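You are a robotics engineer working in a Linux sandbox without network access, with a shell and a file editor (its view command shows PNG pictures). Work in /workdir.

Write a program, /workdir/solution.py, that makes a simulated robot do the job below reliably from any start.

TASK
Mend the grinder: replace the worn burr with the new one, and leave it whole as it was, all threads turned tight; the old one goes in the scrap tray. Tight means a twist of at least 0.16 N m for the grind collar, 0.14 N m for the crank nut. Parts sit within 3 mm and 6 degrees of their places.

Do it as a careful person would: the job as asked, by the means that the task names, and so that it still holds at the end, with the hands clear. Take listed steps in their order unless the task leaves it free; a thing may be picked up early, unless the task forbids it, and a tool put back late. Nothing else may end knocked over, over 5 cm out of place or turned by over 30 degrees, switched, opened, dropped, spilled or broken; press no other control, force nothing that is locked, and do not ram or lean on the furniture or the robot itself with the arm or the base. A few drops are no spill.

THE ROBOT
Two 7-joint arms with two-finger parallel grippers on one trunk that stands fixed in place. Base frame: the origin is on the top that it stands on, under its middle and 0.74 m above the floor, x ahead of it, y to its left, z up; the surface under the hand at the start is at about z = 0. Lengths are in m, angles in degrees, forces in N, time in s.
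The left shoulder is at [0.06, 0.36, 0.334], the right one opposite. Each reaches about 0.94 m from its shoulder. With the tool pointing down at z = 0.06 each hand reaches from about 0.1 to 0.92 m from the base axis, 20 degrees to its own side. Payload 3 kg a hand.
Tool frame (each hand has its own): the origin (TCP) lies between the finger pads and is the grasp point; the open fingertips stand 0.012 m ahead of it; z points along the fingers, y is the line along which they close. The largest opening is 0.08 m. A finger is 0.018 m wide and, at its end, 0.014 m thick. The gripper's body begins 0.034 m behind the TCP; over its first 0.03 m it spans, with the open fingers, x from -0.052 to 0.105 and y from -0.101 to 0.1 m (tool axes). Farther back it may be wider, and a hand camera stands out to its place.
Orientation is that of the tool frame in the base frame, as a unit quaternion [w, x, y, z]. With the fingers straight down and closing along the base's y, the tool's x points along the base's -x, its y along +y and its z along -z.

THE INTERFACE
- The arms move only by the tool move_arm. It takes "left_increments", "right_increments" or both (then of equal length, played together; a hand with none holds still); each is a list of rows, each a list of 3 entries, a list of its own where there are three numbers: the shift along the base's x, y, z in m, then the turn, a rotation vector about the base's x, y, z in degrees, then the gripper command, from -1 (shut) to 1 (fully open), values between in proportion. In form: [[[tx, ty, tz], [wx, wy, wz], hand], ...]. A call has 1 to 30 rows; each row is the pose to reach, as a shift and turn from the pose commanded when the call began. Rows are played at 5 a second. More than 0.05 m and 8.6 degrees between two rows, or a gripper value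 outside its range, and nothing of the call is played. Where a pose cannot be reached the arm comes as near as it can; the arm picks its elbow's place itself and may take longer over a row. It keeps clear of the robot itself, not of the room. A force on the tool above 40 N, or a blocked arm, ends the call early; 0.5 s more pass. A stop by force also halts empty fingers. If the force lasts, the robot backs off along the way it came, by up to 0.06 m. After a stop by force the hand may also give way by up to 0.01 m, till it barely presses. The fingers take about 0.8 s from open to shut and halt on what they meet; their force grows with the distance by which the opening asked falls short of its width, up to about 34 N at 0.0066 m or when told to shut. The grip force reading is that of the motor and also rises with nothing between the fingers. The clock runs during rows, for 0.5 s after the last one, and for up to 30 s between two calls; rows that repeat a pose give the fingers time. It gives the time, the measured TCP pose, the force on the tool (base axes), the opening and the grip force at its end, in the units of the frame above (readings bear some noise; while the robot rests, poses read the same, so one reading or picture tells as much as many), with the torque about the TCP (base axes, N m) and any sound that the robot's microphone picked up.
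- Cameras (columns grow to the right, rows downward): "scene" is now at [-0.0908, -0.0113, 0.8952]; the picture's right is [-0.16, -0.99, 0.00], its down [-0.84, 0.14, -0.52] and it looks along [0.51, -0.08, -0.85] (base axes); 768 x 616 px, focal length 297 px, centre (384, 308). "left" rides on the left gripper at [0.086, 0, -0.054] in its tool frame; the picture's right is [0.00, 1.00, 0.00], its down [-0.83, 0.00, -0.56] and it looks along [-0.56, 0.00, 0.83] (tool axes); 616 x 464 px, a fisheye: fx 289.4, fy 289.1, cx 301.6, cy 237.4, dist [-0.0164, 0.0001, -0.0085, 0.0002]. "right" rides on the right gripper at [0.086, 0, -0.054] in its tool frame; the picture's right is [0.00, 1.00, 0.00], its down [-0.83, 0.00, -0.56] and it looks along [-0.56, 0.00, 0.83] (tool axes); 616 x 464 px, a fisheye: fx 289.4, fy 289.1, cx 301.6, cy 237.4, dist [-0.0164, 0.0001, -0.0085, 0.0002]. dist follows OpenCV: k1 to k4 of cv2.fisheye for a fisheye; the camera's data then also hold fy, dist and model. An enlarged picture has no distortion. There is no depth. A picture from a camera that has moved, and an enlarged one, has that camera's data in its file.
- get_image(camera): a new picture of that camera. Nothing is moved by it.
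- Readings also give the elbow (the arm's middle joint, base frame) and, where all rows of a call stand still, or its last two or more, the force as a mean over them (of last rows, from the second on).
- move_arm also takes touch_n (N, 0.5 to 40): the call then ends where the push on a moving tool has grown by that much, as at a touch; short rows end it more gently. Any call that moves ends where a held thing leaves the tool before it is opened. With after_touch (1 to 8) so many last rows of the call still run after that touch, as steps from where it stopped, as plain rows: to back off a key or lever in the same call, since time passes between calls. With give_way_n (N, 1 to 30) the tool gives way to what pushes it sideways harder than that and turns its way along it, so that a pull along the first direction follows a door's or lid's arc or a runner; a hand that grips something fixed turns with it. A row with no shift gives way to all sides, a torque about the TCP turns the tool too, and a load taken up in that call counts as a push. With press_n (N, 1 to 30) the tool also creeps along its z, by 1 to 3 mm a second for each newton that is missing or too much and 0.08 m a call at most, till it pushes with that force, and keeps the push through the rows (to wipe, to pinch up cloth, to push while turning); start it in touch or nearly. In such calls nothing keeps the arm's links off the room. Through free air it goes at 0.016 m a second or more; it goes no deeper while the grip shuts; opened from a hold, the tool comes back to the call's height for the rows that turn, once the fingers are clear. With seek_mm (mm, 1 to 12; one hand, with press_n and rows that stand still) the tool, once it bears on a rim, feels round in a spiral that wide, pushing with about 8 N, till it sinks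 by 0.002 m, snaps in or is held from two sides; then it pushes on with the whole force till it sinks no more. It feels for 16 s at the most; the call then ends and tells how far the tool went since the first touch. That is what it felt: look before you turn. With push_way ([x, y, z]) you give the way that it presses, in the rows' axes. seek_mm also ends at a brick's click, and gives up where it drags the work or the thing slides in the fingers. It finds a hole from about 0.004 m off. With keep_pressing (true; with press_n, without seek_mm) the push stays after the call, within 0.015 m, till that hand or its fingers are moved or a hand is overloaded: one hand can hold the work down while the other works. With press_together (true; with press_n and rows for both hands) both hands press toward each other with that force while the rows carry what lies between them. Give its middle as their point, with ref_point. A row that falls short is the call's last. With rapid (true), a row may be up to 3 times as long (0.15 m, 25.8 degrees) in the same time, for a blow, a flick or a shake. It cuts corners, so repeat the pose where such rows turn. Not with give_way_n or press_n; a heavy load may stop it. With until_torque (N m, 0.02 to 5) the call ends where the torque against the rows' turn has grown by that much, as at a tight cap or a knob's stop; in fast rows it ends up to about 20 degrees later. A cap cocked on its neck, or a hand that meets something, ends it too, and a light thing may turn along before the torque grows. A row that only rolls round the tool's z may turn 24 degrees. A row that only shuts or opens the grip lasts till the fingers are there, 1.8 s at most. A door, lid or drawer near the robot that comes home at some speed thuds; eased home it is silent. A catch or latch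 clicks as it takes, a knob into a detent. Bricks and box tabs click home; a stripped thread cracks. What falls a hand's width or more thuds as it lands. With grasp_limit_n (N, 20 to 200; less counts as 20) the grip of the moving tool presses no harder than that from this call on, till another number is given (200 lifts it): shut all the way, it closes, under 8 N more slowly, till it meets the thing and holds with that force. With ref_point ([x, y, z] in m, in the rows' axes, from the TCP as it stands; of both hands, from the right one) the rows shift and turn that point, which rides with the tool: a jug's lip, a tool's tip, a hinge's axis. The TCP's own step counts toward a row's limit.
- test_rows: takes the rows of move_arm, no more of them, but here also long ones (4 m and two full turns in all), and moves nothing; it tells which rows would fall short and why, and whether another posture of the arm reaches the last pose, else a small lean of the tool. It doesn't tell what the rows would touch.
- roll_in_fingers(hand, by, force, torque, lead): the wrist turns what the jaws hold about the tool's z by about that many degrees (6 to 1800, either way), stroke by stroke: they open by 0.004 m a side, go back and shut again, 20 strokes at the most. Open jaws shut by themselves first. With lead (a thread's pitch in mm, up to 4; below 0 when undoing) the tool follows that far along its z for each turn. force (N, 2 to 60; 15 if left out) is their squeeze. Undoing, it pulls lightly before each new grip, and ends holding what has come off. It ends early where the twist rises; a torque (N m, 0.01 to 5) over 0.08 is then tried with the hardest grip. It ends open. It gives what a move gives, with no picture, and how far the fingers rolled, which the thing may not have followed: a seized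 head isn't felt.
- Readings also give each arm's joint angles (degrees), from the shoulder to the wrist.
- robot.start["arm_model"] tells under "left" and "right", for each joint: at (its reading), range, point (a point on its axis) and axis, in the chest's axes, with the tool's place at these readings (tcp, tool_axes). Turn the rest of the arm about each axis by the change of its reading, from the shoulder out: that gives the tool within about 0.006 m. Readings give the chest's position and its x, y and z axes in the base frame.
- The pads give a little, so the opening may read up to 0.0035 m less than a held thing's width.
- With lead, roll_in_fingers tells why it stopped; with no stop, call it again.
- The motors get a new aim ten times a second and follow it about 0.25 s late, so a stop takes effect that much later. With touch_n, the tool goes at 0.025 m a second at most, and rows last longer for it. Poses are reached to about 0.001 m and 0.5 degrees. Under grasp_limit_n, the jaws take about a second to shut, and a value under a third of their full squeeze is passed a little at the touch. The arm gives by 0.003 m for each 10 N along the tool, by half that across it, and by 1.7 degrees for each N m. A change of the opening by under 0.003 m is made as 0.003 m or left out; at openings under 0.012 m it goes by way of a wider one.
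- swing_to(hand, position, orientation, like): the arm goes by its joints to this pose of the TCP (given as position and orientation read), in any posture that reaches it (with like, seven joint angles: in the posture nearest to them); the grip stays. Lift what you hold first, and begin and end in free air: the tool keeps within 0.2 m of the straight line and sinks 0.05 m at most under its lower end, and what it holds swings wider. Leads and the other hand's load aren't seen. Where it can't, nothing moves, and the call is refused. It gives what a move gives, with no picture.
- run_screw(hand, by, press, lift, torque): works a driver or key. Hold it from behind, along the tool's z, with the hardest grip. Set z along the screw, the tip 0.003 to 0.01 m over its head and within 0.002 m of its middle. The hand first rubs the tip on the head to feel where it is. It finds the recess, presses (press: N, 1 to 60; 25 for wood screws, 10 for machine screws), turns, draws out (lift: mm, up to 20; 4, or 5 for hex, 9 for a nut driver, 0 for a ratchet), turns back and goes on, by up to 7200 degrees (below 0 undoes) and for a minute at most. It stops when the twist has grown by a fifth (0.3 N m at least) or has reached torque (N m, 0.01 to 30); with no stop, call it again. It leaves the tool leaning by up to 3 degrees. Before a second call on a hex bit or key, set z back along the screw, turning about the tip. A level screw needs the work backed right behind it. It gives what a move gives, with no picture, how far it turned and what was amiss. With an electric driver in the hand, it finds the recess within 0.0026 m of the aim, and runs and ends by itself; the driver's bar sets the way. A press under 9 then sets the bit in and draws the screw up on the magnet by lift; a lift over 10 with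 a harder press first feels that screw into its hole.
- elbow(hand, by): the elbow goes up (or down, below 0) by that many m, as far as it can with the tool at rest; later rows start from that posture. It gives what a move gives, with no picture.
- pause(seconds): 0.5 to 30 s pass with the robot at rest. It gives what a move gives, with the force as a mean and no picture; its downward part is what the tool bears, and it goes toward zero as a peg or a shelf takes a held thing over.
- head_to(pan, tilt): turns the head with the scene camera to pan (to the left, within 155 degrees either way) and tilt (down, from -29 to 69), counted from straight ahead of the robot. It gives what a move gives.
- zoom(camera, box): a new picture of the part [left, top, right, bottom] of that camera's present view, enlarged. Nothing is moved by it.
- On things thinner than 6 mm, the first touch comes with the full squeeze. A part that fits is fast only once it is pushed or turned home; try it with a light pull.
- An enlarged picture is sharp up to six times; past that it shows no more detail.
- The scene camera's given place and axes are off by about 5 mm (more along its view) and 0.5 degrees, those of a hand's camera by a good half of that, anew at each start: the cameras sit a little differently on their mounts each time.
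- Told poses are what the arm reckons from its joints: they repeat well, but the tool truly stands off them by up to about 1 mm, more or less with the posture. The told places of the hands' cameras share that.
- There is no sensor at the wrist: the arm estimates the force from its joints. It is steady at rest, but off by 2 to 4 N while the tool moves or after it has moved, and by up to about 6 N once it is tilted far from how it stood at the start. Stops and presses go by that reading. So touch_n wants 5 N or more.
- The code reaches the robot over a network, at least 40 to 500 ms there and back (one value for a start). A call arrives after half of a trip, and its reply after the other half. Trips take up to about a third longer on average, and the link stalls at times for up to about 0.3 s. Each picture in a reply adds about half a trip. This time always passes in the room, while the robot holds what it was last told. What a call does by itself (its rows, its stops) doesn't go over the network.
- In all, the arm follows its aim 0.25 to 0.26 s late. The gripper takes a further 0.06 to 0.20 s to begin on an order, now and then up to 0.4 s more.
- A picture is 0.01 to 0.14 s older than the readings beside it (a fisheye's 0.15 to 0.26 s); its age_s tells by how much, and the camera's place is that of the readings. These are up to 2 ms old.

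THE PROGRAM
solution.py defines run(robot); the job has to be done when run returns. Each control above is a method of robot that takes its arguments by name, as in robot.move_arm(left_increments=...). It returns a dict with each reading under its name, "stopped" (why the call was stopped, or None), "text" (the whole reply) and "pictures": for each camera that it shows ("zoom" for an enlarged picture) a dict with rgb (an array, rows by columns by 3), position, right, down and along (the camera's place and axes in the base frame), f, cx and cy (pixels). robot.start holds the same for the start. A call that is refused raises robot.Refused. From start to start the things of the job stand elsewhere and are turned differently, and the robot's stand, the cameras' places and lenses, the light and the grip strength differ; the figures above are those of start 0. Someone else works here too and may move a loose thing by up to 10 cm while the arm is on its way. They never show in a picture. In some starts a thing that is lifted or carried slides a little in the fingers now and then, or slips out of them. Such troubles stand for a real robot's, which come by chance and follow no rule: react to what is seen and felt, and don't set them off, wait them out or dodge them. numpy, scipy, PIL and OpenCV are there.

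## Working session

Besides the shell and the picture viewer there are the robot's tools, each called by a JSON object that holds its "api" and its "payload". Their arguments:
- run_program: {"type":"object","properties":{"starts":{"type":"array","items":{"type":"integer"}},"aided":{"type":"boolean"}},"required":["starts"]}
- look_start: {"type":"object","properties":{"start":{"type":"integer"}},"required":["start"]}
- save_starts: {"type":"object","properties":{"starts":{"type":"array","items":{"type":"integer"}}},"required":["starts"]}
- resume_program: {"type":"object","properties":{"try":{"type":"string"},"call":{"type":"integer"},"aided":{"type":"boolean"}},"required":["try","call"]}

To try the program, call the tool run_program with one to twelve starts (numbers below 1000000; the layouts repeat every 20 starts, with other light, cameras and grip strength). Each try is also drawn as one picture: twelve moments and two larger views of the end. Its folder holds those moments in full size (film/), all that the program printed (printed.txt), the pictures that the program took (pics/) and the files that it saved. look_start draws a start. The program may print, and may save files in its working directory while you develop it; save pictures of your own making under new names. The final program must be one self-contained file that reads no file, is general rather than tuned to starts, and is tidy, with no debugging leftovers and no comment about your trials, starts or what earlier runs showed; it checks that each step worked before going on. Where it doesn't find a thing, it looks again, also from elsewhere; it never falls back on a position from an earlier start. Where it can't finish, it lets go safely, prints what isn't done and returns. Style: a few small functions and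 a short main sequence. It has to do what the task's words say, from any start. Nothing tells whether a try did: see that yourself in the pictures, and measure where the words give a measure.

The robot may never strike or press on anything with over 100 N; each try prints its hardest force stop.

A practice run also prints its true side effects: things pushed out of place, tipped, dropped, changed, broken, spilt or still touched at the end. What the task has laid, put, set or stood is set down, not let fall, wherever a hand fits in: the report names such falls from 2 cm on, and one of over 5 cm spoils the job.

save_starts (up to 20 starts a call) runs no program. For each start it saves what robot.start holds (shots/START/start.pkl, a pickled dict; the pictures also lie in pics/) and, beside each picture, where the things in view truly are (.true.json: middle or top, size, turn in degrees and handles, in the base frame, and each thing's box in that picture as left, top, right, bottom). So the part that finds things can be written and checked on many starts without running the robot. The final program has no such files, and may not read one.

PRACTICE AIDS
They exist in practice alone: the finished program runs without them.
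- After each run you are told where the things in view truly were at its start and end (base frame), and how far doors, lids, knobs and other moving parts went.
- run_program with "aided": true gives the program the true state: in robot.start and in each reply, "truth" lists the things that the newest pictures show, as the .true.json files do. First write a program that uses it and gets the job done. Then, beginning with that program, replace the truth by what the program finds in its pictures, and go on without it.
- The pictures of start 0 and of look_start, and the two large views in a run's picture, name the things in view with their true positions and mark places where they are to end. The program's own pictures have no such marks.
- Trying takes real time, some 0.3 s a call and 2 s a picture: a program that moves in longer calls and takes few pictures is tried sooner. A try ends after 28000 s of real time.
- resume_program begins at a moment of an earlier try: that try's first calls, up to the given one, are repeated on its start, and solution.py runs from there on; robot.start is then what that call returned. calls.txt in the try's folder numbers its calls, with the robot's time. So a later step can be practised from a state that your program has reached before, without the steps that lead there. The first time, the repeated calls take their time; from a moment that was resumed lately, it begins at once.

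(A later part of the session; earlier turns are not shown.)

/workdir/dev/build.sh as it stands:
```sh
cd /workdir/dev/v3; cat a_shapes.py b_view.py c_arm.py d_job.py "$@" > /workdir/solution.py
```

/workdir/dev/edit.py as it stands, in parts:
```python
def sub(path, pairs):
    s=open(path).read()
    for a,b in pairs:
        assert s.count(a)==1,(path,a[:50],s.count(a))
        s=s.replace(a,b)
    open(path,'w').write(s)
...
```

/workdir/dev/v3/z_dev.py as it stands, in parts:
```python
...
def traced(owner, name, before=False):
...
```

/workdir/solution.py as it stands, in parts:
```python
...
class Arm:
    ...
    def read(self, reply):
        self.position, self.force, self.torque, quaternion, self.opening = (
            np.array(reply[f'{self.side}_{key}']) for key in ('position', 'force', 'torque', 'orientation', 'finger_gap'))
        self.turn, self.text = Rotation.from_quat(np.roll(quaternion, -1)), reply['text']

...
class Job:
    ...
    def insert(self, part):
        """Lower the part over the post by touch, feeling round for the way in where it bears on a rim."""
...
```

```bash
cd /workdir && cat dev/v3/z_dev.py dev/v3/z_drop.py; cat dev/lib.py; cat dev/edit.py; ls runs | tail -30
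```

```text
# ================================================================ dev only
import functools, time as _time, traceback
LOG = open('log.txt', 'w')
NOW = [0.0, 0, 0]
TRUTH = {}
ELBOW = []
NAMES = {'crank': 'grinder crank', 'hopper': 'copper hopper'}
def log(*a):
    with np.printoptions(precision=4, suppress=True, linewidth=250):
        print('%6.1f c%d' % (NOW[0], NOW[1]), *a, file=LOG, flush=True)

def show(v):
    if isinstance(v, Part): return v.name
    if isinstance(v, Spot): return 'Spot(%s ypr%s %.2f)' % (np.round(v.place * 1000, 1), np.round([facing(v), np.degrees(np.arccos(np.clip(v.turn.apply([0, 0, 1])[2], -1, 1))), bearing(v.turn.apply([0, 0, 1]))], 1), v.score)
    if isinstance(v, np.ndarray) and v.size < 7: return str(np.round(v, 4).tolist())
    if isinstance(v, (tuple,)) and not hasattr(v, '_fields'): return '(' + ' '.join(map(show, v)) + ')'
    if isinstance(v, (int, float, bool, np.floating)): return '%.4g' % v
    return '' if v is None else '.'

class Proxy:
    def __init__(self, robot): self.r, self.start, self.Refused = robot, robot.start, robot.Refused
    def __getattr__(self, name):
        def call(**kw):
            NOW[1] += 1
            r = getattr(self.r, name)(**kw)
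            NOW[0] = r.get('time', NOW[0]); NOW[2] += len(r.get('pictures') or {})
            for t in r.get('truth', []): TRUTH[t['name']] = t
            if 'right_elbow' in r: ELBOW.append(r['right_elbow'] + r['right_joint angles'])
            opts = {k: v for k, v in kw.items() if not k.endswith('increments')}
            extra = [l for l in r['text'].split('\n') if l.startswith(('heard', 'the right', 'row'))]
            if name == 'move_arm' and (opts or extra or r['stopped']):
                log('     move', opts, (r['stopped'] or '')[:75], [e[:110] for e in extra], np.array(r['right_position']), np.array(r['right_force']), 'Tz', r['right_torque'][2], 'gap', r['right_finger_gap'])
            if name == 'test_rows' and not r['text'].startswith('every'): log('     test', r['text'][:130].replace('\n', ' '))
            if name in ('get_image', 'zoom'):
                p = list(r['pictures'].values())[0]
                log('     pic', NOW[2], name, 'tcp', np.array(JOB[0].arm.position), 'mount', JOB[0].eyes.mount)
            return r
        return call

import pickle
KEPT = []
_picture = Eyes.picture
def picture(self, centre, half):
    p = _picture(self, centre, half); LAST[0] = {k: v for k, v in p.items() if k != 'rgb'}; LAST[0]['n'] = NOW[2]
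    return p
Eyes.picture = picture
LAST = [None]
def keep(name, part, a, out):
    plain = lambda x: (x.place, x.turn.as_quat(), x.score) if isinstance(x, Spot) else x
    KEPT.append(dict(kind=name, part=part.name, args=[plain(x) for x in a[2:]], out=plain(out), pic=LAST[0], call=NOW[1], truth=TRUTH.get(NAMES.get(part.name, part.name))))
    pickle.dump(KEPT, open('kept.pkl', 'wb'))
_strays = View.strays
def strays(self, known, wall):
    out = _strays(self, known, wall)
    KEPT.append(dict(kind='strays', known=known, wall=wall, out=out, pic=LAST[0], call=NOW[1], corner=self.corner, truth=dict(TRUTH)))
    log('   strays', [np.round(p[:2] * 1000).tolist() for p in out][:12])
    return out
View.strays = strays

def traced(owner, name, before=False):
    f = getattr(owner, name) if isinstance(owner, type) else owner[name]
    @functools.wraps(f)
    def g(*a, **k):
        args = ' '.join(show(x) for x in a if show(x) != '.')
        if before: log('>>', name, args)
        t0 = _time.process_time()
        try: out = f(*a, **k)
        except Setback as e:
            log('!!', name, args, e, JOB[0].arm.position, JOB[0].arm.pose[3:]); raise
        if not before:
            part = next((x for x in a if isinstance(x, Part)), None)
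            if name in ('find', 'recognise'): keep(name, part, a, out)
            t = part and TRUTH.get(NAMES.get(part.name, part.name))
            log('  ', name, args, '->', show(out), '[%.1fs]' % (_time.process_time() - t0), 'TRUE %s' % [t['centre'], t['yaw'], t['tilt'], t['foot_top_z']] if t and name in ('find', 'recognise') else '')
        return out
    if isinstance(owner, type): setattr(owner, name, g)
    else: owner[name] = g

for n in 'survey remove scrap mount withdraw free_hand locate locate_tray align park insert tighten unscrew close_on'.split(): traced(Job, n, True)
for n in 'choose twist landing'.split(): traced(Job, n)
for n in 'find recognise calibrate'.split(): traced(Eyes, n)
traced(globals(), 'read_scene')
JOB = [None]
_init = Job.__init__
def _remember(self, robot): JOB[0] = self; _init(self, robot)
Job.__init__ = _remember
_run = run
def run(robot):
    try: _run(Proxy(robot))
    except Exception: log(traceback.format_exc()); print(traceback.format_exc()[-400:])
    np.save('elbow.npy', np.array(ELBOW)); log('elbow lowest', min(ELBOW, key=lambda e: e[2]))
    log('END', TRUTH.get('mill scrap'), show(JOB[0].tray))


# ================================================================ dev only: let go of parts in mid-air to practise the recovery
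RNG = np.random.default_rng()
def fumble(job, goal):
    arm = job.arm
    route = job.route(goal)
    poses = [p for leg in zip([arm.pose] + route, route) for p in line(*leg)]
    far = [i for i, p in enumerate(poses) if apart(p, job.axis) > 0.06] or [len(poses) - 1]
    n = far[int(RNG.integers(0, max(1, len(far) * 2 // 3)))]
    some = poses[:n + 3]
    arm.play(some, [0] * (n + 1) + [0.08] * (len(some) - n - 1))
    arm.fingers(0.08); arm.fingers(0)
    log('FUMBLE', job.held.name, arm.position)
    raise Setback('fumbled')

def _run(robot):
    job = Job(robot)
    job.manages(job.survey); job.manages(job.locate, NEW)
    for part in STACK + [WORN, NEW]:
        state = [True]
        def step(part):
            if state[0]:
                job.take(part); state[0] = False
                place = job.axis + 0.18 * heading(RNG.uniform(0, 360))
                fumble(job, job.choose([(0, np.r_[p[:2], 0.12, y, part.tilt]) for p in place + box((-50, 50), (-50, 50), (0, 0), step=50) for y in YAWS[::2]], 0.03, [0.02]))
            (job.scrap if part is WORN else job.remove)(part)
        ok = False
        for attempt in range(3):
            job.upset = attempt > 0
            try:
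                if attempt or job.held: job.free_hand()
                step(part); ok = True; break
            except (Setback, robot.Refused) as e: log('SETBACK', e)
        robot.get_image(camera='scene')
        t = TRUTH.get(NAMES.get(part.name, part.name))
        log('RESULT', part.name, ok, t and (t['centre'], t['tilt']))
        print(part.name[-6:], ok, t and t['tilt'], end='; ')
import sys, pickle, glob, json, time, os
sys.path.insert(0,'/workdir/dev')
exec(''.join(open('/workdir/dev/v3/'+f).read() for f in ('a_shapes.py','b_view.py','c_arm.py','d_job.py')))
from util import load, save
from index import index
np.set_printoptions(precision=2,suppress=True,linewidth=220)
P={'crank nut':NUT,'grinder crank':CRANK,'hopper cover':COVER,'copper hopper':HOPPER,'grind collar':COLLAR,'grinding ring':RING,'worn burr':WORN,'new burr':NEW}
def frame(p): return np.array([p['right'],p['down'],p['along']]).T
def fix(p,t): return dict(p,position=p['position']+frame(p)@t)
def draw(v,shape,spot,size=300):
    im=np.clip(v.rgb,0,255).astype(np.uint8); k=size/im.shape[0]
    im=cv2.resize(im,(size,size),interpolation=cv2.INTER_CUBIC)
    for pc in placed(shape,spot):
        cv2.polylines(im,[cv2.convexHull(np.int32(((v.pixels(pc)+0.5)*k-0.5)*16))],True,(0,255,255),1,cv2.LINE_AA,4)
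    return im
def sheet(path,ims,cols):
    ims=list(ims)+[ims[0]*0]*(-len(ims)%cols)
    save(path,np.vstack([np.hstack(ims[i:i+cols]) for i in range(0,len(ims),cols)]))
def label(im,t): cv2.putText(im,t,(3,12),0,0.42,(255,255,0),1,cv2.LINE_AA); return im
MOUNT=np.array([0,-0.0411,-0.093])
def loadz(d):
    p=load(d['zoom']); q=load(d['full'])
    p['position']=d['tcp']+(p['position']-q['position'])+frame(p)@MOUNT
    return p
def kept(run):
    files=sorted((f for f in glob.glob(run+'/pics/*.png') if not os.path.basename(f).startswith('000')),key=lambda p:int(os.path.basename(p).split('_')[0]))
    out=pickle.load(open(run+'/kept.pkl','rb'))
    for k in out: k['file']=files[k['pic']['n']-1]; k['run']=run
    return out
def pic_of(k): return dict(k['pic'],rgb=cv2.imread(k['file'])[:,:,::-1].copy())
def spot_of(t): return Spot(t[0],Rotation.from_quat(t[1]),t[2])
PN={p.name:p for p in P.values()}
def lean_of(s): return np.degrees(np.arccos(np.clip(s.turn.apply([0,0,1])[2],-1,1)))
def sub(path, pairs):
    s=open(path).read()
    for a,b in pairs:
        assert s.count(a)==1,(path,a[:50],s.count(a))
        s=s.replace(a,b)
    open(path,'w').write(s)
def between(path,a,b,new):
    s=open(path).read(); i=s.index(a); j=s.index(b,i); open(path,'w').write(s[:i]+new+s[j:])
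020_start22
020_start23
020_start27
020_start29
020_start30
020_start33
022_start40
022_start41
022_start42
022_start43
023_start44
023_start45
023_start46
023_start47
023_start48
023_start49
023_start50
023_start51
024_start52
024_start53
024_start54
024_start55
024_start56
024_start57
024_start58
024_start59
024_start60
024_start61
024_start62
024_start63
```

```bash
cd /workdir && python - <<'E'
import sys; sys.path.insert(0,'dev')
from edit import *
sub('dev/v3/z_dev.py',[("unscrew close_on'","unscrew grasp'"),
("for n in 'choose twist landing'.split(): traced(Job, n)","for n in 'choose twist landing'.split(): traced(Job, n)\ntraced(Arm, 'swing', True)")])
E
sh dev/build.sh z_dev.py && python -c "
import ast;ast.parse(open('solution.py').read())" && cat dev/fake.py | head -80
```

```text
# offline planner harness
from lib import *
import kin
class FakeArm:
    def __init__(s): s.pose=HOME.copy(); s.gap=0.08; s.joints=np.zeros(7); s.tests=0
    def reaches(s,corners):
        s.tests+=1
        for p in corners:
            w=wrist_of(p); d=np.linalg.norm(w-SHOULDER); roll=p[3]-bearing(p[:3]-SHOULDER)
            if d>0.712 or d<0.17 or np.hypot(*w[:2])<0.13 or not -115<roll<205 or apart(w,SHOULDER*[1,-1,1])<0.2: return False
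        return True
def scene(n):
    T={t['name']:t for f in glob.glob('/workdir/shots/%d/pics/*.true.json'%n)+glob.glob('/workdir/shots/%d/*.true.json'%n) for t in (lambda j:j if isinstance(j,list) else j.get('things',j.get('truth',[])))(json.load(open(f)))}
    job=Job.__new__(Job); job.arm=FakeArm(); job.held=None; job.upset=False
    job.axis=np.array(T['hopper cover']['centre'])*[1,1,0]; job.wall=job.axis[0]+0.42; job.crank_yaw=-90
    tr=T['mill scrap']; job.tray=Spot(np.array(tr.get('centre',tr.get('top')))*[1,1,0],turn_of(tr['yaw']))
    lf=T['leaflet']
    job.fixtures=ROBOT_FEET+placed(LEAFLET_ROOM,Spot(np.array(lf['centre'])*[1,1,0],turn_of(lf['yaw']+90)))+placed(GRINDER_ROOM,Spot(job.axis))
    job.spots={p:job.seat(p) for p in STACK+[WORN]}; job.spots[NEW]=Spot(np.array(T['new burr']['centre'])*[1,1,0])
    def set_down(pose):
        job.spots[job.held]=job.carried(pose); job.held=None; job.arm.pose=raised(pose,0.05)
    job.set_down=set_down
    return job
def hold(job,part,pose):
    spot=job.spots.pop(part); inv=tool_turn(pose).inv()
    job.held=part; job.grip=Spot(inv.apply(spot.place-pose[:3]),inv*spot.turn); job.arm.pose=at_height(pose,0.23) if job.over_post(pose) else raised(pose,0.05)
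def resting(part,xy,yaw,rest):
    t=turn_of(yaw,*rest); lo,hi=bounds(part.body,Spot(np.zeros(3),t)); return Spot(np.r_[xy[:2]-(lo+hi)[:2]/2,-lo[2]],t)
def settle(part,spot):
    best=max((resting(part,middle_of(part,spot),y,r) for r in part.rests for y in range(0,360,5)),key=lambda s:s.turn.apply([0,0,1])@spot.turn.apply([0,0,1])+(s.turn.apply([1,0,0])@spot.turn.apply([1,0,0]) if part is CRANK else 0))
    return best
```

{"api": "run_program", "payload": {"starts": [52,56,59,64,65,66,67,68,69,70,71,72], "aided": true}}

```text
start 52: the program ran to its end; ended at 998 s after 558 calls; force stops 0; side effects: none; picture: runs/025_start52/film.png
truly, at the start (base frame, m): new burr middle [0.28, -0.087, 0.052], turned -126.0 degrees; hopper cover middle [0.42, -0.05, 0.155], turned -90.0 degrees; grinder crank middle [0.42, -0.088, 0.188], turned -90.0 degrees; grind collar middle [0.42, -0.05, 0.101], turned -90.0 degrees; copper hopper middle [0.42, -0.05, 0.131], turned -90.0 degrees; crank nut middle [0.42, -0.05, 0.189], turned -90.0 degrees; mill scrap top [0.368, 0.233, 0.004], turned -82.0 degrees; leaflet middle [0.601, -0.373, 0.133], turned -99.0 degrees
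truly, at the end (base frame, m): new burr middle [0.42, -0.049, 0.128], turned -91.0 degrees; hopper cover middle [0.42, -0.05, 0.155], turned -84.0 degrees; grinder crank middle [0.42, -0.088, 0.188], turned -91.0 degrees; grind collar middle [0.42, -0.05, 0.101], turned 24.0 degrees; copper hopper middle [0.42, -0.05, 0.131], turned -88.0 degrees; crank nut middle [0.42, -0.05, 0.189], turned 40.0 degrees; worn burr middle [0.368, 0.231, 0.056], turned 161.0 degrees; mill scrap top [0.368, 0.233, 0.004], turned -82.0 degrees; scrap tray middle [0.368, 0.233, 0.018], turned -82.0 degrees
Setback: the grind collar is not between the fingers
The grinder is mended.

start 56: the program ran to its end; ended at 502 s after 331 calls; force stops 0; side effects: none; picture: runs/025_start56/film.png
truly, at the start (base frame, m): new burr middle [0.339, -0.052, 0.052], turned -130.0 degrees; hopper cover middle [0.27, 0.0, 0.155], turned -90.0 degrees; grinder crank middle [0.27, -0.038, 0.188], turned -90.0 degrees; grind collar middle [0.27, 0.0, 0.101], turned -90.0 degrees; copper hopper middle [0.27, 0.0, 0.131], turned -90.0 degrees; crank nut middle [0.27, 0.0, 0.189], turned -90.0 degrees; worn burr middle [0.27, 0.0, 0.128], turned -90.0 degrees; mill scrap top [0.199, 0.232, 0.004], turned -111.0 degrees; leaflet middle [0.422, -0.331, 0.133], turned -87.0 degrees
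truly, at the end (base frame, m): new burr middle [0.339, -0.052, 0.052], turned -130.0 degrees; grinding ring middle [0.453, 0.252, 0.015], turned -3.0 degrees; hopper cover middle [0.549, 0.057, 0.01], turned -60.0 degrees; grinder crank middle [0.45, -0.006, 0.021], turned -94.0 degrees; grind collar middle [0.191, -0.551, 0.017], turned 166.0 degrees; copper hopper middle [0.525, 0.179, 0.021], turned -31.0 degrees; crank nut middle [0.406, 0.178, 0.008], turned -77.0 degrees; worn burr middle [0.199, 0.233, 0.056], turned -169.0 degrees; mill scrap top [0.199, 0.232, 0.004], turned -111.0 degrees; leaflet middle [0.422, -0.331, 0.133], turned -87.0 degrees; scrap tray middle [0.199, 0.232, 0.018], turned -111.0 degrees
Setback: the hand cannot get there
Setback: the hand cannot get there
Setback: the hand cannot get there
Setback: the hand cannot get there
Setback: the hand cannot get there
Setback: the hand cannot get there
Setback: the hand cannot get there
Not done: fit the new burr, fit the grinding ring, fit the grind collar, fit the hopper, fit the hopper cover, fit the crank, fit the crank nut, check the crank

start 59: the program ran to its end; ended at 877 s after 531 calls; force stops 0; side effects: none; picture: runs/025_start59/film.png
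truly, at the start (base frame, m): new burr middle [0.122, -0.244, 0.052], turned -70.0 degrees; hopper cover middle [0.32, -0.1, 0.155], turned -90.0 degrees; grinder crank middle [0.32, -0.138, 0.188], turned -90.0 degrees; grind collar middle [0.32, -0.1, 0.101], turned -90.0 degrees; copper hopper middle [0.32, -0.1, 0.131], turned -90.0 degrees; crank nut middle [0.32, -0.1, 0.189], turned -90.0 degrees; worn burr middle [0.32, -0.1, 0.128], turned -90.0 degrees; mill scrap top [0.303, 0.104, 0.004], turned -68.0 degrees; leaflet middle [0.52, -0.461, 0.133], turned -69.0 degrees; scrap tray middle [0.303, 0.104, 0.018], turned -68.0 degrees
truly, at the end (base frame, m): hopper cover middle [0.32, -0.1, 0.155], turned -90.0 degrees; grinder crank middle [0.32, -0.138, 0.188], turned -91.0 degrees; grind collar middle [0.32, -0.1, 0.101], turned -8.0 degrees; copper hopper middle [0.32, -0.1, 0.131], turned -95.0 degrees; crank nut middle [0.32, -0.1, 0.189], turned -65.0 degrees; worn burr middle [0.303, 0.105, 0.056], turned -108.0 degrees; mill scrap top [0.303, 0.104, 0.004], turned -68.0 degrees; scrap tray middle [0.303, 0.104, 0.018], turned -68.0 degrees
The grinder is mended.

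start 64: the program ran to its end; ended at 1329 s after 769 calls; force stops 0; side effects: none; picture: runs/025_start64/film.png
truly, at the start (base frame, m): new burr middle [0.411, -0.182, 0.052], turned 151.0 degrees; hopper cover middle [0.37, 0.05, 0.155], turned -90.0 degrees; grinder crank middle [0.37, 0.012, 0.188], turned -90.0 degrees; grind collar middle [0.37, 0.05, 0.101], turned -90.0 degrees; copper hopper middle [0.37, 0.05, 0.131], turned -90.0 degrees; crank nut middle [0.37, 0.05, 0.189], turned -90.0 degrees; worn burr middle [0.37, 0.05, 0.128], turned -90.0 degrees; mill scrap top [0.314, 0.265, 0.004], turned -90.0 degrees; leaflet middle [0.609, -0.265, 0.133], turned -98.0 degrees
truly, at the end (base frame, m): new burr middle [0.37, 0.05, 0.128], turned 151.0 degrees; hopper cover middle [0.37, 0.05, 0.155], turned -91.0 degrees; grinder crank middle [0.371, 0.012, 0.188], turned -89.0 degrees; grind collar middle [0.37, 0.05, 0.101], turned -3.0 degrees; copper hopper middle [0.37, 0.05, 0.131], turned -19.0 degrees; crank nut middle [0.37, 0.05, 0.189], turned 177.0 degrees; worn burr middle [0.315, 0.265, 0.056], turned 158.0 degrees; mill scrap top [0.314, 0.265, 0.004], turned -90.0 degrees; scrap tray middle [0.314, 0.265, 0.018], turned -90.0 degrees
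Setback: the hopper cover does not go in
Setback: the hopper cover does not go in
Setback: the hopper cover does not go in
Setback: the hopper cover does not go in
Setback: the crank does not go in
The grinder is mended.

start 65: the program ran to its end; ended at 912 s after 504 calls; force stops 0; side effects: none; picture: runs/025_start65/film.png
truly, at the start (base frame, m): new burr middle [0.406, -0.209, 0.052], turned 168.0 degrees; hopper cover middle [0.37, -0.1, 0.155], turned -90.0 degrees; grinder crank middle [0.37, -0.138, 0.188], turned -90.0 degrees; grind collar middle [0.37, -0.1, 0.101], turned -90.0 degrees; copper hopper middle [0.37, -0.1, 0.131], turned -90.0 degrees; crank nut middle [0.37, -0.1, 0.189], turned -90.0 degrees; mill scrap top [0.448, 0.116, 0.004], turned -80.0 degrees; scrap tray middle [0.448, 0.116, 0.018], turned -80.0 degrees; leaflet middle [0.651, -0.429, 0.133], turned -94.0 degrees
truly, at the end (base frame, m): new burr middle [0.37, -0.1, 0.128], turned -31.0 degrees; hopper cover middle [0.37, -0.1, 0.155], turned -90.0 degrees; grinder crank middle [0.37, -0.138, 0.188], turned -91.0 degrees; grind collar middle [0.37, -0.1, 0.101], turned -14.0 degrees; copper hopper middle [0.37, -0.1, 0.131], turned -103.0 degrees; crank nut middle [0.37, -0.1, 0.189], turned 46.0 degrees; worn burr middle [0.445, 0.117, 0.056], turned -61.0 degrees; mill scrap top [0.448, 0.116, 0.004], turned -80.0 degrees; scrap tray middle [0.448, 0.116, 0.018], turned -80.0 degrees
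The grinder is mended.

start 66: the program ran to its end; ended at 1011 s after 564 calls; force stops 0; side effects: none; picture: runs/025_start66/film.png
truly, at the start (base frame, m): new burr middle [0.117, -0.19, 0.052], turned -101.0 degrees; hopper cover middle [0.32, -0.05, 0.155], turned -90.0 degrees; grinder crank middle [0.32, -0.088, 0.188], turned -90.0 degrees; grind collar middle [0.32, -0.05, 0.101], turned -90.0 degrees; copper hopper middle [0.32, -0.05, 0.131], turned -90.0 degrees; crank nut middle [0.32, -0.05, 0.189], turned -90.0 degrees; worn burr middle [0.32, -0.05, 0.128], turned -90.0 degrees; mill scrap top [0.364, 0.181, 0.004], turned -118.0 degrees; leaflet middle [0.536, -0.283, 0.133], turned -99.0 degrees
truly, at the end (base frame, m): hopper cover middle [0.32, -0.05, 0.155], turned -92.0 degrees; grinder crank middle [0.322, -0.088, 0.188], turned -88.0 degrees; grind collar middle [0.32, -0.05, 0.101], turned -39.0 degrees; copper hopper middle [0.32, -0.05, 0.131], turned -94.0 degrees; crank nut middle [0.32, -0.05, 0.189], turned 90.0 degrees; worn burr middle [0.365, 0.181, 0.056], turned 177.0 degrees; mill scrap top [0.365, 0.182, 0.004], turned -118.0 degrees; leaflet middle [0.536, -0.283, 0.133], turned -99.0 degrees; scrap tray middle [0.365, 0.182, 0.018], turned -118.0 degrees
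Setback: the hopper cover does not go in
The grinder is mended.

start 67: the program ran to its end; ended at 1014 s after 538 calls; force stops 0; side effects: none; picture: runs/025_start67/film.png
truly, at the start (base frame, m): new burr middle [0.275, 0.019, 0.052], turned -39.0 degrees; hopper cover middle [0.32, -0.05, 0.155], turned -90.0 degrees; grinder crank middle [0.32, -0.088, 0.188], turned -90.0 degrees; grind collar middle [0.32, -0.05, 0.101], turned -90.0 degrees; copper hopper middle [0.32, -0.05, 0.131], turned -90.0 degrees; crank nut middle [0.32, -0.05, 0.189], turned -90.0 degrees; mill scrap top [0.355, 0.25, 0.004], turned -88.0 degrees; leaflet middle [0.496, -0.336, 0.133], turned -82.0 degrees
truly, at the end (base frame, m): new burr middle [0.32, -0.05, 0.128], turned -31.0 degrees; hopper cover middle [0.32, -0.05, 0.155], turned -93.0 degrees; grinder crank middle [0.32, -0.088, 0.188], turned -91.0 degrees; grind collar middle [0.32, -0.05, 0.101], turned -28.0 degrees; copper hopper middle [0.32, -0.05, 0.131], turned -88.0 degrees; crank nut middle [0.32, -0.05, 0.189], turned 34.0 degrees; worn burr middle [0.354, 0.251, 0.056], turned 35.0 degrees; mill scrap top [0.355, 0.25, 0.004], turned -88.0 degrees; leaflet middle [0.496, -0.336, 0.133], turned -82.0 degrees
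The grinder is mended.

start 68: the program ran to its end; ended at 550 s after 400 calls; force stops 1, the hardest at 40 N; side effects: none; picture: runs/025_start68/film.png
truly, at the start (base frame, m): new burr middle [0.282, -0.133, 0.052], turned -174.0 degrees; hopper cover middle [0.42, -0.1, 0.155], turned -90.0 degrees; grinder crank middle [0.42, -0.138, 0.188], turned -90.0 degrees; grind collar middle [0.42, -0.1, 0.101], turned -90.0 degrees; copper hopper middle [0.42, -0.1, 0.131], turned -90.0 degrees; crank nut middle [0.42, -0.1, 0.189], turned -90.0 degrees; mill scrap top [0.543, 0.21, 0.004], turned -90.0 degrees; leaflet middle [0.632, -0.412, 0.133], turned -79.0 degrees; scrap tray middle [0.543, 0.21, 0.018], turned -90.0 degrees
truly, at the end (base frame, m): new burr middle [0.282, -0.133, 0.052], turned -174.0 degrees; hopper cover middle [0.286, -0.332, 0.01], turned -153.0 degrees; grinder crank middle [0.211, -0.078, 0.021], turned -95.0 degrees; grind collar middle [0.406, 0.131, 0.017], turned -5.0 degrees; copper hopper middle [0.238, 0.056, 0.021], turned -114.0 degrees; crank nut middle [0.334, 0.057, 0.008], turned -89.0 degrees; worn burr middle [0.543, 0.211, 0.056], turned -10.0 degrees; mill scrap top [0.543, 0.21, 0.004], turned -90.0 degrees
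Setback: stopped in row 1 (right hand): the force on the tool passed its limit at 40 N (the readings are from after the stop); the commanded pose is now the measured one
Setback: the hand met something over the new burr
Setback: the hand met something over the new burr
Setback: the hand met something over the new burr
Setback: the hand met something over the new burr
Setback: the hand met something over the new burr
Setback: the hand met something over the new burr
Not done: fit the new burr, fit the grinding ring, fit the grind collar, fit the hopper, fit the hopper cover, fit the crank, fit the crank nut, check the crank

start 69: the program ran to its end; ended at 870 s after 543 calls; force stops 0; side effects: none; picture: runs/025_start69/film.png
truly, at the start (base frame, m): new burr middle [0.118, -0.193, 0.052], turned 59.0 degrees; hopper cover middle [0.37, -0.05, 0.155], turned -90.0 degrees; grinder crank middle [0.37, -0.088, 0.188], turned -90.0 degrees; grind collar middle [0.37, -0.05, 0.101], turned -90.0 degrees; copper hopper middle [0.37, -0.05, 0.131], turned -90.0 degrees; crank nut middle [0.37, -0.05, 0.189], turned -90.0 degrees; mill scrap top [0.505, 0.149, 0.004], turned -94.0 degrees; leaflet middle [0.564, -0.331, 0.133], turned -92.0 degrees
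truly, at the end (base frame, m): hopper cover middle [0.37, -0.05, 0.155], turned -85.0 degrees; grinder crank middle [0.37, -0.088, 0.188], turned -91.0 degrees; grind collar middle [0.37, -0.05, 0.101], turned -6.0 degrees; copper hopper middle [0.37, -0.05, 0.131], turned -91.0 degrees; crank nut middle [0.37, -0.05, 0.189], turned 166.0 degrees; worn burr middle [0.505, 0.151, 0.056], turned -40.0 degrees; mill scrap top [0.505, 0.149, 0.004], turned -94.0 degrees; scrap tray middle [0.505, 0.149, 0.018], turned -94.0 degrees; leaflet middle [0.564, -0.331, 0.133], turned -92.0 degrees
The grinder is mended.

start 70: the program ran to its end; ended at 988 s after 555 calls; force stops 0; side effects: none; picture: runs/025_start70/film.png
truly, at the start (base frame, m): new burr middle [0.359, 0.065, 0.052], turned -89.0 degrees; hopper cover middle [0.27, 0.05, 0.155], turned -90.0 degrees; grinder crank middle [0.27, 0.012, 0.188], turned -90.0 degrees; grind collar middle [0.27, 0.05, 0.101], turned -90.0 degrees; copper hopper middle [0.27, 0.05, 0.131], turned -90.0 degrees; crank nut middle [0.27, 0.05, 0.189], turned -90.0 degrees; worn burr middle [0.27, 0.05, 0.128], turned -90.0 degrees; mill scrap top [0.371, 0.292, 0.004], turned -78.0 degrees; leaflet middle [0.505, -0.241, 0.133], turned -76.0 degrees; scrap tray middle [0.371, 0.292, 0.018], turned -78.0 degrees
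truly, at the end (base frame, m): new burr middle [0.27, 0.05, 0.128], turned -31.0 degrees; hopper cover middle [0.27, 0.05, 0.155], turned -96.0 degrees; grinder crank middle [0.27, 0.012, 0.188], turned -91.0 degrees; grind collar middle [0.27, 0.05, 0.101], turned 84.0 degrees; copper hopper middle [0.27, 0.05, 0.131], turned -78.0 degrees; crank nut middle [0.27, 0.05, 0.189], turned 93.0 degrees; worn burr middle [0.371, 0.292, 0.056], turned 31.0 degrees; mill scrap top [0.371, 0.292, 0.004], turned -78.0 degrees; scrap tray middle [0.371, 0.292, 0.018], turned -78.0 degrees
The grinder is mended.

start 71: the program ran to its end; ended at 960 s after 509 calls; force stops 0; side effects: none; picture: runs/025_start71/film.png
truly, at the start (base frame, m): new burr middle [0.339, 0.004, 0.052], turned 167.0 degrees; hopper cover middle [0.27, -0.05, 0.155], turned -90.0 degrees; grinder crank middle [0.27, -0.088, 0.188], turned -90.0 degrees; grind collar middle [0.27, -0.05, 0.101], turned -90.0 degrees; copper hopper middle [0.27, -0.05, 0.131], turned -90.0 degrees; crank nut middle [0.27, -0.05, 0.189], turned -90.0 degrees; mill scrap top [0.322, 0.268, 0.004], turned -80.0 degrees; leaflet middle [0.54, -0.382, 0.133], turned -92.0 degrees
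truly, at the end (base frame, m): new burr middle [0.27, -0.05, 0.128], turned -150.0 degrees; hopper cover middle [0.27, -0.05, 0.155], turned -88.0 degrees; grinder crank middle [0.27, -0.088, 0.188], turned -91.0 degrees; grind collar middle [0.27, -0.05, 0.101], turned -36.0 degrees; copper hopper middle [0.27, -0.05, 0.131], turned -81.0 degrees; crank nut middle [0.27, -0.05, 0.189], turned 45.0 degrees; worn burr middle [0.321, 0.268, 0.056], turned 161.0 degrees; mill scrap top [0.322, 0.268, 0.004], turned -80.0 degrees
The grinder is mended.

start 72: the program ran to its end; ended at 611 s after 316 calls; force stops 1, the hardest at 53 N; side effects: none; picture: runs/025_start72/film.png
truly, at the start (base frame, m): new burr middle [0.28, -0.087, 0.052], turned -126.0 degrees; hopper cover middle [0.42, -0.05, 0.155], turned -90.0 degrees; grinder crank middle [0.42, -0.088, 0.188], turned -90.0 degrees; grind collar middle [0.42, -0.05, 0.101], turned -90.0 degrees; copper hopper middle [0.42, -0.05, 0.131], turned -90.0 degrees; crank nut middle [0.42, -0.05, 0.189], turned -90.0 degrees; worn burr middle [0.42, -0.05, 0.128], turned -90.0 degrees; mill scrap top [0.368, 0.233, 0.004], turned -82.0 degrees; leaflet middle [0.6, -0.373, 0.133], turned -99.0 degrees
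truly, at the end (base frame, m): new burr middle [0.28, -0.087, 0.052], turned -126.0 degrees; grinding ring middle [0.407, -0.284, 0.015], turned -71.0 degrees; hopper cover middle [0.169, 0.033, 0.01], turned -126.0 degrees; grinder crank middle [0.253, -0.275, 0.021], turned -156.0 degrees; grind collar middle [0.312, -0.358, 0.017], turned -114.0 degrees; copper hopper middle [0.574, 0.105, 0.021], turned -38.0 degrees; crank nut middle [0.263, 0.057, 0.008], turned -61.0 degrees; worn burr middle [0.407, -0.283, 0.052], turned -68.0 degrees; mill scrap top [0.368, 0.233, 0.004], turned -82.0 degrees; scrap tray middle [0.368, 0.233, 0.018], turned -82.0 degrees
Setback: the grinding ring has slipped
Setback: the worn burr is not between the fingers
Setback: the worn burr is not between the fingers
Setback: the worn burr is not between the fingers
Setback: the worn burr is not between the fingers
Setback: the worn burr is not between the fingers
Setback: the worn burr is not between the fingers
Setback: the worn burr is not between the fingers
Setback: stopped in row 2 (right hand): the force on the tool passed its limit at 53 N (the readings are from after the stop); the commanded pose is now the measured one
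Not done: put the worn burr in the tray, fit the new burr, fit the grinding ring, fit the grind collar, fit the hopper, fit the hopper cover, fit the crank, fit the crank nut, check the crank
```

```bash
cd /workdir; grep -n -v "pic \|^.*move {} " runs/025_start56/log.txt | tail -40 | cut -c1-260; echo ======; grep -n -v "pic " runs/025_start68/log.txt | grep -A32 ">> mount new" | head -70 | cut -c1-260
```

```text
134: 473.1 c292    choose 0.036 0.012 -> [0.3521, -0.0147, 0.184, 70.0, 45.0] [0.0s] 
137: 476.3 c298    recognise new burr [0.3384, -0.0522, 0.0] -> Spot([339.  -52.3   0. ] ypr[0. 0. 0.] 0.40) [0.3s] TRUE [[0.339, -0.052, 0.052], -130.0, 0, [0.0, 0.104]]
140: 476.3 c300    find new burr Spot([339.  -52.3   0. ] ypr[0. 0. 0.] 0.40) 0.02 30 -> Spot([338.6 -52.3   0. ] ypr[-10.5   0.    0. ] 0.47) [0.3s] TRUE [[0.339, -0.052, 0.052], -130.0, 0, [0.0, 0.104]]
141: 476.3 c300 >> grasp new burr
142: 476.3 c300 !! choose 0.036 0.012 the hand cannot get there [ 0.3517 -0.0148  0.1845] [70. 45.]
143: 476.3 c300 !! grasp new burr the hand cannot get there [ 0.3517 -0.0148  0.1845] [70. 45.]
144: 476.3 c300 !! mount new burr the hand cannot get there [ 0.3517 -0.0148  0.1845] [70. 45.]
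145: 476.3 c300 >> free_hand 
146: 480.6 c301 >> mount new burr
147: 480.6 c301 >> locate new burr
148: 480.6 c302    choose 0.036 0.012 -> [0.3523, -0.0147, 0.184, 70.0, 45.0] [0.0s] 
151: 483.9 c308    recognise new burr [0.3386, -0.0523, 0.0] -> Spot([338.9 -52.3   0. ] ypr[0. 0. 0.] 0.39) [0.3s] TRUE [[0.339, -0.052, 0.052], -130.0, 0, [0.0, 0.104]]
154: 483.9 c310    find new burr Spot([338.9 -52.3   0. ] ypr[0. 0. 0.] 0.39) 0.02 30 -> Spot([338.6 -52.3   0. ] ypr[-11.   0.   0.] 0.50) [0.3s] TRUE [[0.339, -0.052, 0.052], -130.0, 0, [0.0, 0.104]]
155: 483.9 c310 >> grasp new burr
156: 483.9 c310 !! choose 0.036 0.012 the hand cannot get there [ 0.3516 -0.0147  0.1846] [70. 45.]
157: 483.9 c310 !! grasp new burr the hand cannot get there [ 0.3516 -0.0147  0.1846] [70. 45.]
158: 483.9 c310 !! mount new burr the hand cannot get there [ 0.3516 -0.0147  0.1846] [70. 45.]
159: 483.9 c310 >> free_hand 
160: 488.2 c311 >> mount new burr
161: 488.2 c311 >> locate new burr
162: 488.2 c312    choose 0.036 0.012 -> [0.3523, -0.0147, 0.184, 70.0, 45.0] [0.0s] 
165: 491.4 c318    recognise new burr [0.3386, -0.0523, 0.0] -> Spot([338.8 -52.3   0. ] ypr[0. 0. 0.] 0.38) [0.3s] TRUE [[0.339, -0.052, 0.052], -130.0, 0, [0.0, 0.104]]
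168: 491.4 c320    find new burr Spot([338.8 -52.3   0. ] ypr[0. 0. 0.] 0.38) 0.02 30 -> Spot([338.5 -52.2   0. ] ypr[-10.5   0.    0. ] 0.49) [0.3s] TRUE [[0.339, -0.052, 0.052], -130.0, 0, [0.0, 0.104]]
169: 491.4 c320 >> grasp new burr
170: 491.4 c320 !! choose 0.036 0.012 the hand cannot get there [ 0.3526 -0.0146  0.1846] [70. 45.]
171: 491.4 c320 !! grasp new burr the hand cannot get there [ 0.3526 -0.0146  0.1846] [70. 45.]
172: 491.4 c320 !! mount new burr the hand cannot get there [ 0.3526 -0.0146  0.1846] [70. 45.]
173: 491.4 c320 >> free_hand 
174: 495.7 c321 >> mount new burr
175: 495.7 c321 >> locate new burr
176: 495.7 c322    choose 0.036 0.012 -> [0.3522, -0.0146, 0.184, 70.0, 45.0] [0.0s] 
179: 498.9 c328    recognise new burr [0.3385, -0.0522, 0.0] -> Spot([339. -52.   0.] ypr[0. 0. 0.] 0.38) [0.3s] TRUE [[0.339, -0.052, 0.052], -130.0, 0, [0.0, 0.104]]
182: 498.9 c330    find new burr Spot([339. -52.   0.] ypr[0. 0. 0.] 0.38) 0.02 30 -> Spot([338.7 -52.1   0. ] ypr[-10.5   0.    0. ] 0.48) [0.3s] TRUE [[0.339, -0.052, 0.052], -130.0, 0, [0.0, 0.104]]
183: 498.9 c330 >> grasp new burr
184: 498.9 c330 !! choose 0.036 0.012 the hand cannot get there [ 0.3518 -0.0145  0.1844] [70. 45.]
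185: 498.9 c330 !! grasp new burr the hand cannot get there [ 0.3518 -0.0145  0.1844] [70. 45.]
186: 498.9 c330 !! mount new burr the hand cannot get there [ 0.3518 -0.0145  0.1844] [70. 45.]
187: 498.9 c330 >> withdraw 
188: 502.2 c331 elbow lowest [0.2371, -0.1061, 0.4393, 53.5, 56.7, 6.0, 80.3, -61.1, 60.6, -52.0]
189: 502.2 c331 END {'name': 'mill scrap', 'top': [0.199, 0.232, 0.004], 'size': [0.144, 0.114], 'yaw': -111.0} Spot([199.3 232.8   0. ] ypr[69.  0.  0.] 0.55)
======
94: 437.2 c262 >> mount new burr
95: 437.2 c262 >> locate new burr
96: 437.2 c263    choose 0.036 0.012 -> [0.2825, -0.1332, 0.149, 80.0, 45.0] [0.0s] 
99: 444.6 c271    find new burr Spot([ 282.5 -133.2    0. ] ypr[6.5 0.  0. ] 0.41) 0.02 30 -> Spot([ 282.8 -133.6    0. ] ypr[7.5 0.  0. ] 0.40) [0.3s] TRUE [[0.282, -0.133, 0.052], -174.0, 0, [0.0, 0.104]]
100: 444.6 c271 >> grasp new burr
101: 444.6 c272    choose 0.036 0.012 -> [0.2828, -0.1336, 0.088, 50.0, 45.0] [0.1s] 
102: 452.0 c279      move {'touch_n': 10} stopped in row 1 (right hand): the force on the tool passed its limit at 40 [] [ 0.283  -0.1339  0.1209] [-0.3  0.5  2.4] Tz -0.06 gap 0.0355
103: 452.0 c279 !! grasp new burr stopped in row 1 (right hand): the force on the tool passed its limit at 40 N (the readings are from after the stop); the commanded pose is now the measured one [ 0.283  -0.1339  0.1209] [50.1249 44.7484]
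104: 452.0 c279 !! mount new burr stopped in row 1 (right hand): the force on the tool passed its limit at 40 N (the readings are from after the stop); the commanded pose is now the measured one [ 0.283  -0.1339  0.1209] [50.1249 44.7484]
105: 452.0 c279 >> free_hand 
106: 454.5 c280 >> mount new burr
107: 454.5 c280 >> locate new burr
108: 454.5 c281    choose 0.036 0.012 -> [0.2828, -0.1336, 0.149, 80.0, 45.0] [0.0s] 
111: 459.9 c289    recognise new burr [0.2828, -0.1336, 0.0] -> Spot([ 282.8 -134.     0. ] ypr[0. 0. 0.] 0.45) [0.3s] TRUE [[0.282, -0.133, 0.052], -174.0, 0, [0.0, 0.104]]
114: 459.9 c291    find new burr Spot([ 282.8 -134.     0. ] ypr[0. 0. 0.] 0.45) 0.02 30 -> Spot([ 283.  -133.7    0. ] ypr[7. 0. 0.] 0.39) [0.3s] TRUE [[0.282, -0.133, 0.052], -174.0, 0, [0.0, 0.104]]
115: 459.9 c291 >> grasp new burr
116: 459.9 c292    choose 0.036 0.012 -> [0.283, -0.1337, 0.088, 50.0, 45.0] [0.1s] 
117: 467.8 c299      move {'touch_n': 10} stopped in row 1 (right hand): the force on the tool changed by as much as  [] [ 0.2839 -0.1332  0.1215] [-3.2  1.3  3. ] Tz 0.08 gap 0.0355
118: 467.8 c299 !! grasp new burr the hand met something over the new burr [ 0.2839 -0.1332  0.1215] [50. 45.]
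119: 467.8 c299 !! mount new burr the hand met something over the new burr [ 0.2839 -0.1332  0.1215] [50. 45.]
120: 467.8 c299 >> free_hand 
121: 470.3 c300 >> mount new burr
122: 470.3 c300 >> locate new burr
123: 470.3 c301    choose 0.036 0.012 -> [0.283, -0.1337, 0.149, 80.0, 45.0] [0.0s] 
126: 475.8 c309    recognise new burr [0.283, -0.1337, 0.0] -> Spot([ 282.5 -134.1    0. ] ypr[0. 0. 0.] 0.42) [0.3s] TRUE [[0.282, -0.133, 0.052], -174.0, 0, [0.0, 0.104]]
129: 475.8 c311    find new burr Spot([ 282.5 -134.1    0. ] ypr[0. 0. 0.] 0.42) 0.02 30 -> Spot([ 282.9 -133.5    0. ] ypr[7. 0. 0.] 0.36) [0.3s] TRUE [[0.282, -0.133, 0.052], -174.0, 0, [0.0, 0.104]]
130: 475.8 c311 >> grasp new burr
131: 475.8 c312    choose 0.036 0.012 -> [0.2829, -0.1335, 0.088, 50.0, 45.0] [0.1s] 
132: 483.7 c319      move {'touch_n': 10} stopped in row 2 (right hand): the force on the tool changed by as much as  [] [ 0.2824 -0.1335  0.1194] [-3.8 -1.4  4.1] Tz -0.23 gap 0.0355
133: 483.7 c319 !! grasp new burr the hand met something over the new burr [ 0.2824 -0.1335  0.1194] [50. 45.]
134: 483.7 c319 !! mount new burr the hand met something over the new burr [ 0.2824 -0.1335  0.1194] [50. 45.]
135: 483.7 c319 >> free_hand 
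136: 486.3 c320 >> mount new burr
137: 486.3 c320 >> locate new burr
138: 486.3 c321    choose 0.036 0.012 -> [0.2829, -0.1335, 0.149, 80.0, 45.0] [0.0s] 
141: 491.9 c329    recognise new burr [0.2829, -0.1335, 0.0] -> Spot([ 282.6 -133.9    0. ] ypr[0. 0. 0.] 0.45) [0.3s] TRUE [[0.282, -0.133, 0.052], -174.0, 0, [0.0, 0.104]]
144: 491.9 c331    find new burr Spot([ 282.6 -133.9    0. ] ypr[0. 0. 0.] 0.45) 0.02 30 -> Spot([ 282.4 -133.2    0. ] ypr[5.5 0.  0. ] 0.38) [0.3s] TRUE [[0.282, -0.133, 0.052], -174.0, 0, [0.0, 0.104]]
145: 491.9 c331 >> grasp new burr
146: 491.9 c332    choose 0.036 0.012 -> [0.2824, -0.1332, 0.088, 50.0, 45.0] [0.1s] 
147: 499.8 c339      move {'touch_n': 10} stopped in row 1 (right hand): the force on the tool changed by as much as  [] [ 0.282  -0.1333  0.1202] [-2.2  2.3  0.4] Tz 0.05 gap 0.0355
148: 499.8 c339 !! grasp new burr the hand met something over the new burr [ 0.282  -0.1333  0.1202] [50. 45.]
149: 499.8 c339 !! mount new burr the hand met something over the new burr [ 0.282  -0.1333  0.1202] [50. 45.]
150: 499.8 c339 >> free_hand 
151: 502.3 c340 >> mount new burr
152: 502.3 c340 >> locate new burr
153: 502.3 c341    choose 0.036 0.012 -> [0.2824, -0.1332, 0.149, 80.0, 45.0] [0.0s] 
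156: 507.8 c349    recognise new burr [0.2824, -0.1332, 0.0] -> Spot([ 283.  -134.2    0. ] ypr[0. 0. 0.] 0.42) [0.3s] TRUE [[0.282, -0.133, 0.052], -174.0, 0, [0.0, 0.104]]
159: 507.8 c351    find new burr Spot([ 283.  -134.2    0. ] ypr[0. 0. 0.] 0.42) 0.02 30 -> Spot([ 282.6 -133.5    0. ] ypr[5. 0. 0.] 0.39) [0.3s] TRUE [[0.282, -0.133, 0.052], -174.0, 0, [0.0, 0.104]]
160: 507.8 c351 >> grasp new burr
161: 507.8 c352    choose 0.036 0.012 -> [0.2826, -0.1335, 0.088, 50.0, 45.0] [0.1s] 
162: 515.8 c359      move {'touch_n': 10} stopped in row 1 (right hand): the force on the tool changed by as much as  [] [ 0.2822 -0.1335  0.1202] [-0.9  2.   0.9] Tz -0.02 gap 0.0355
163: 515.8 c359 !! grasp new burr the hand met something over the new burr [ 0.2822 -0.1335  0.1202] [50. 45.]
164: 515.8 c359 !! mount new burr the hand met something over the new burr [ 0.2822 -0.1335  0.1202] [50. 45.]
165: 515.8 c359 >> free_hand 
166: 518.3 c360 >> mount new burr
167: 518.3 c360 >> locate new burr
168: 518.3 c361    choose 0.036 0.012 -> [0.2826, -0.1335, 0.149, 80.0, 45.0] [0.0s] 
171: 523.8 c369    recognise new burr [0.2826, -0.1335, 0.0] -> Spot([ 282.5 -134.2    0. ] ypr[0. 0. 0.] 0.40) [0.3s] TRUE [[0.282, -0.133, 0.052], -174.0, 0, [0.0, 0.104]]
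174: 523.8 c371    find new burr Spot([ 282.5 -134.2    0. ] ypr[0. 0. 0.] 0.40) 0.02 30 -> Spot([ 282.6 -133.6    0. ] ypr[6. 0. 0.] 0.40) [0.3s] TRUE [[0.282, -0.133, 0.052], -174.0, 0, [0.0, 0.104]]
175: 523.8 c371 >> grasp new burr
176: 523.8 c372    choose 0.036 0.012 -> [0.2826, -0.1336, 0.088, 50.0, 45.0] [0.1s] 
177: 531.8 c379      move {'touch_n': 10} stopped in row 2 (right hand): the force on the tool changed by as much as  [] [ 0.2832 -0.1331  0.1202] [-0.2  0.9  2. ] Tz -0.19 gap 0.0355
178: 531.8 c379 !! grasp new burr the hand met something over the new burr [ 0.2832 -0.1331  0.1202] [50. 45.]
179: 531.8 c379 !! mount new burr the hand met something over the new burr [ 0.2832 -0.1331  0.1202] [50. 45.]
180: 531.8 c379 >> free_hand 
181: 534.3 c380 >> mount new burr
182: 534.3 c380 >> locate new burr
183: 534.3 c381    choose 0.036 0.012 -> [0.2826, -0.1336, 0.149, 80.0, 45.0] [0.0s] 
186: 539.9 c389    recognise new burr [0.2826, -0.1336, 0.0] -> Spot([ 282.6 -134.     0. ] ypr[0. 0. 0.] 0.44) [0.3s] TRUE [[0.282, -0.133, 0.052], -174.0, 0, [0.0, 0.104]]
189: 539.9 c391    find new burr Spot([ 282.6 -134.     0. ] ypr[0. 0. 0.] 0.44) 0.02 30 -> Spot([ 282.7 -133.7    0. ] ypr[7. 0. 0.] 0.39) [0.3s] TRUE [[0.282, -0.133, 0.052], -174.0, 0, [0.0, 0.104]]
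```

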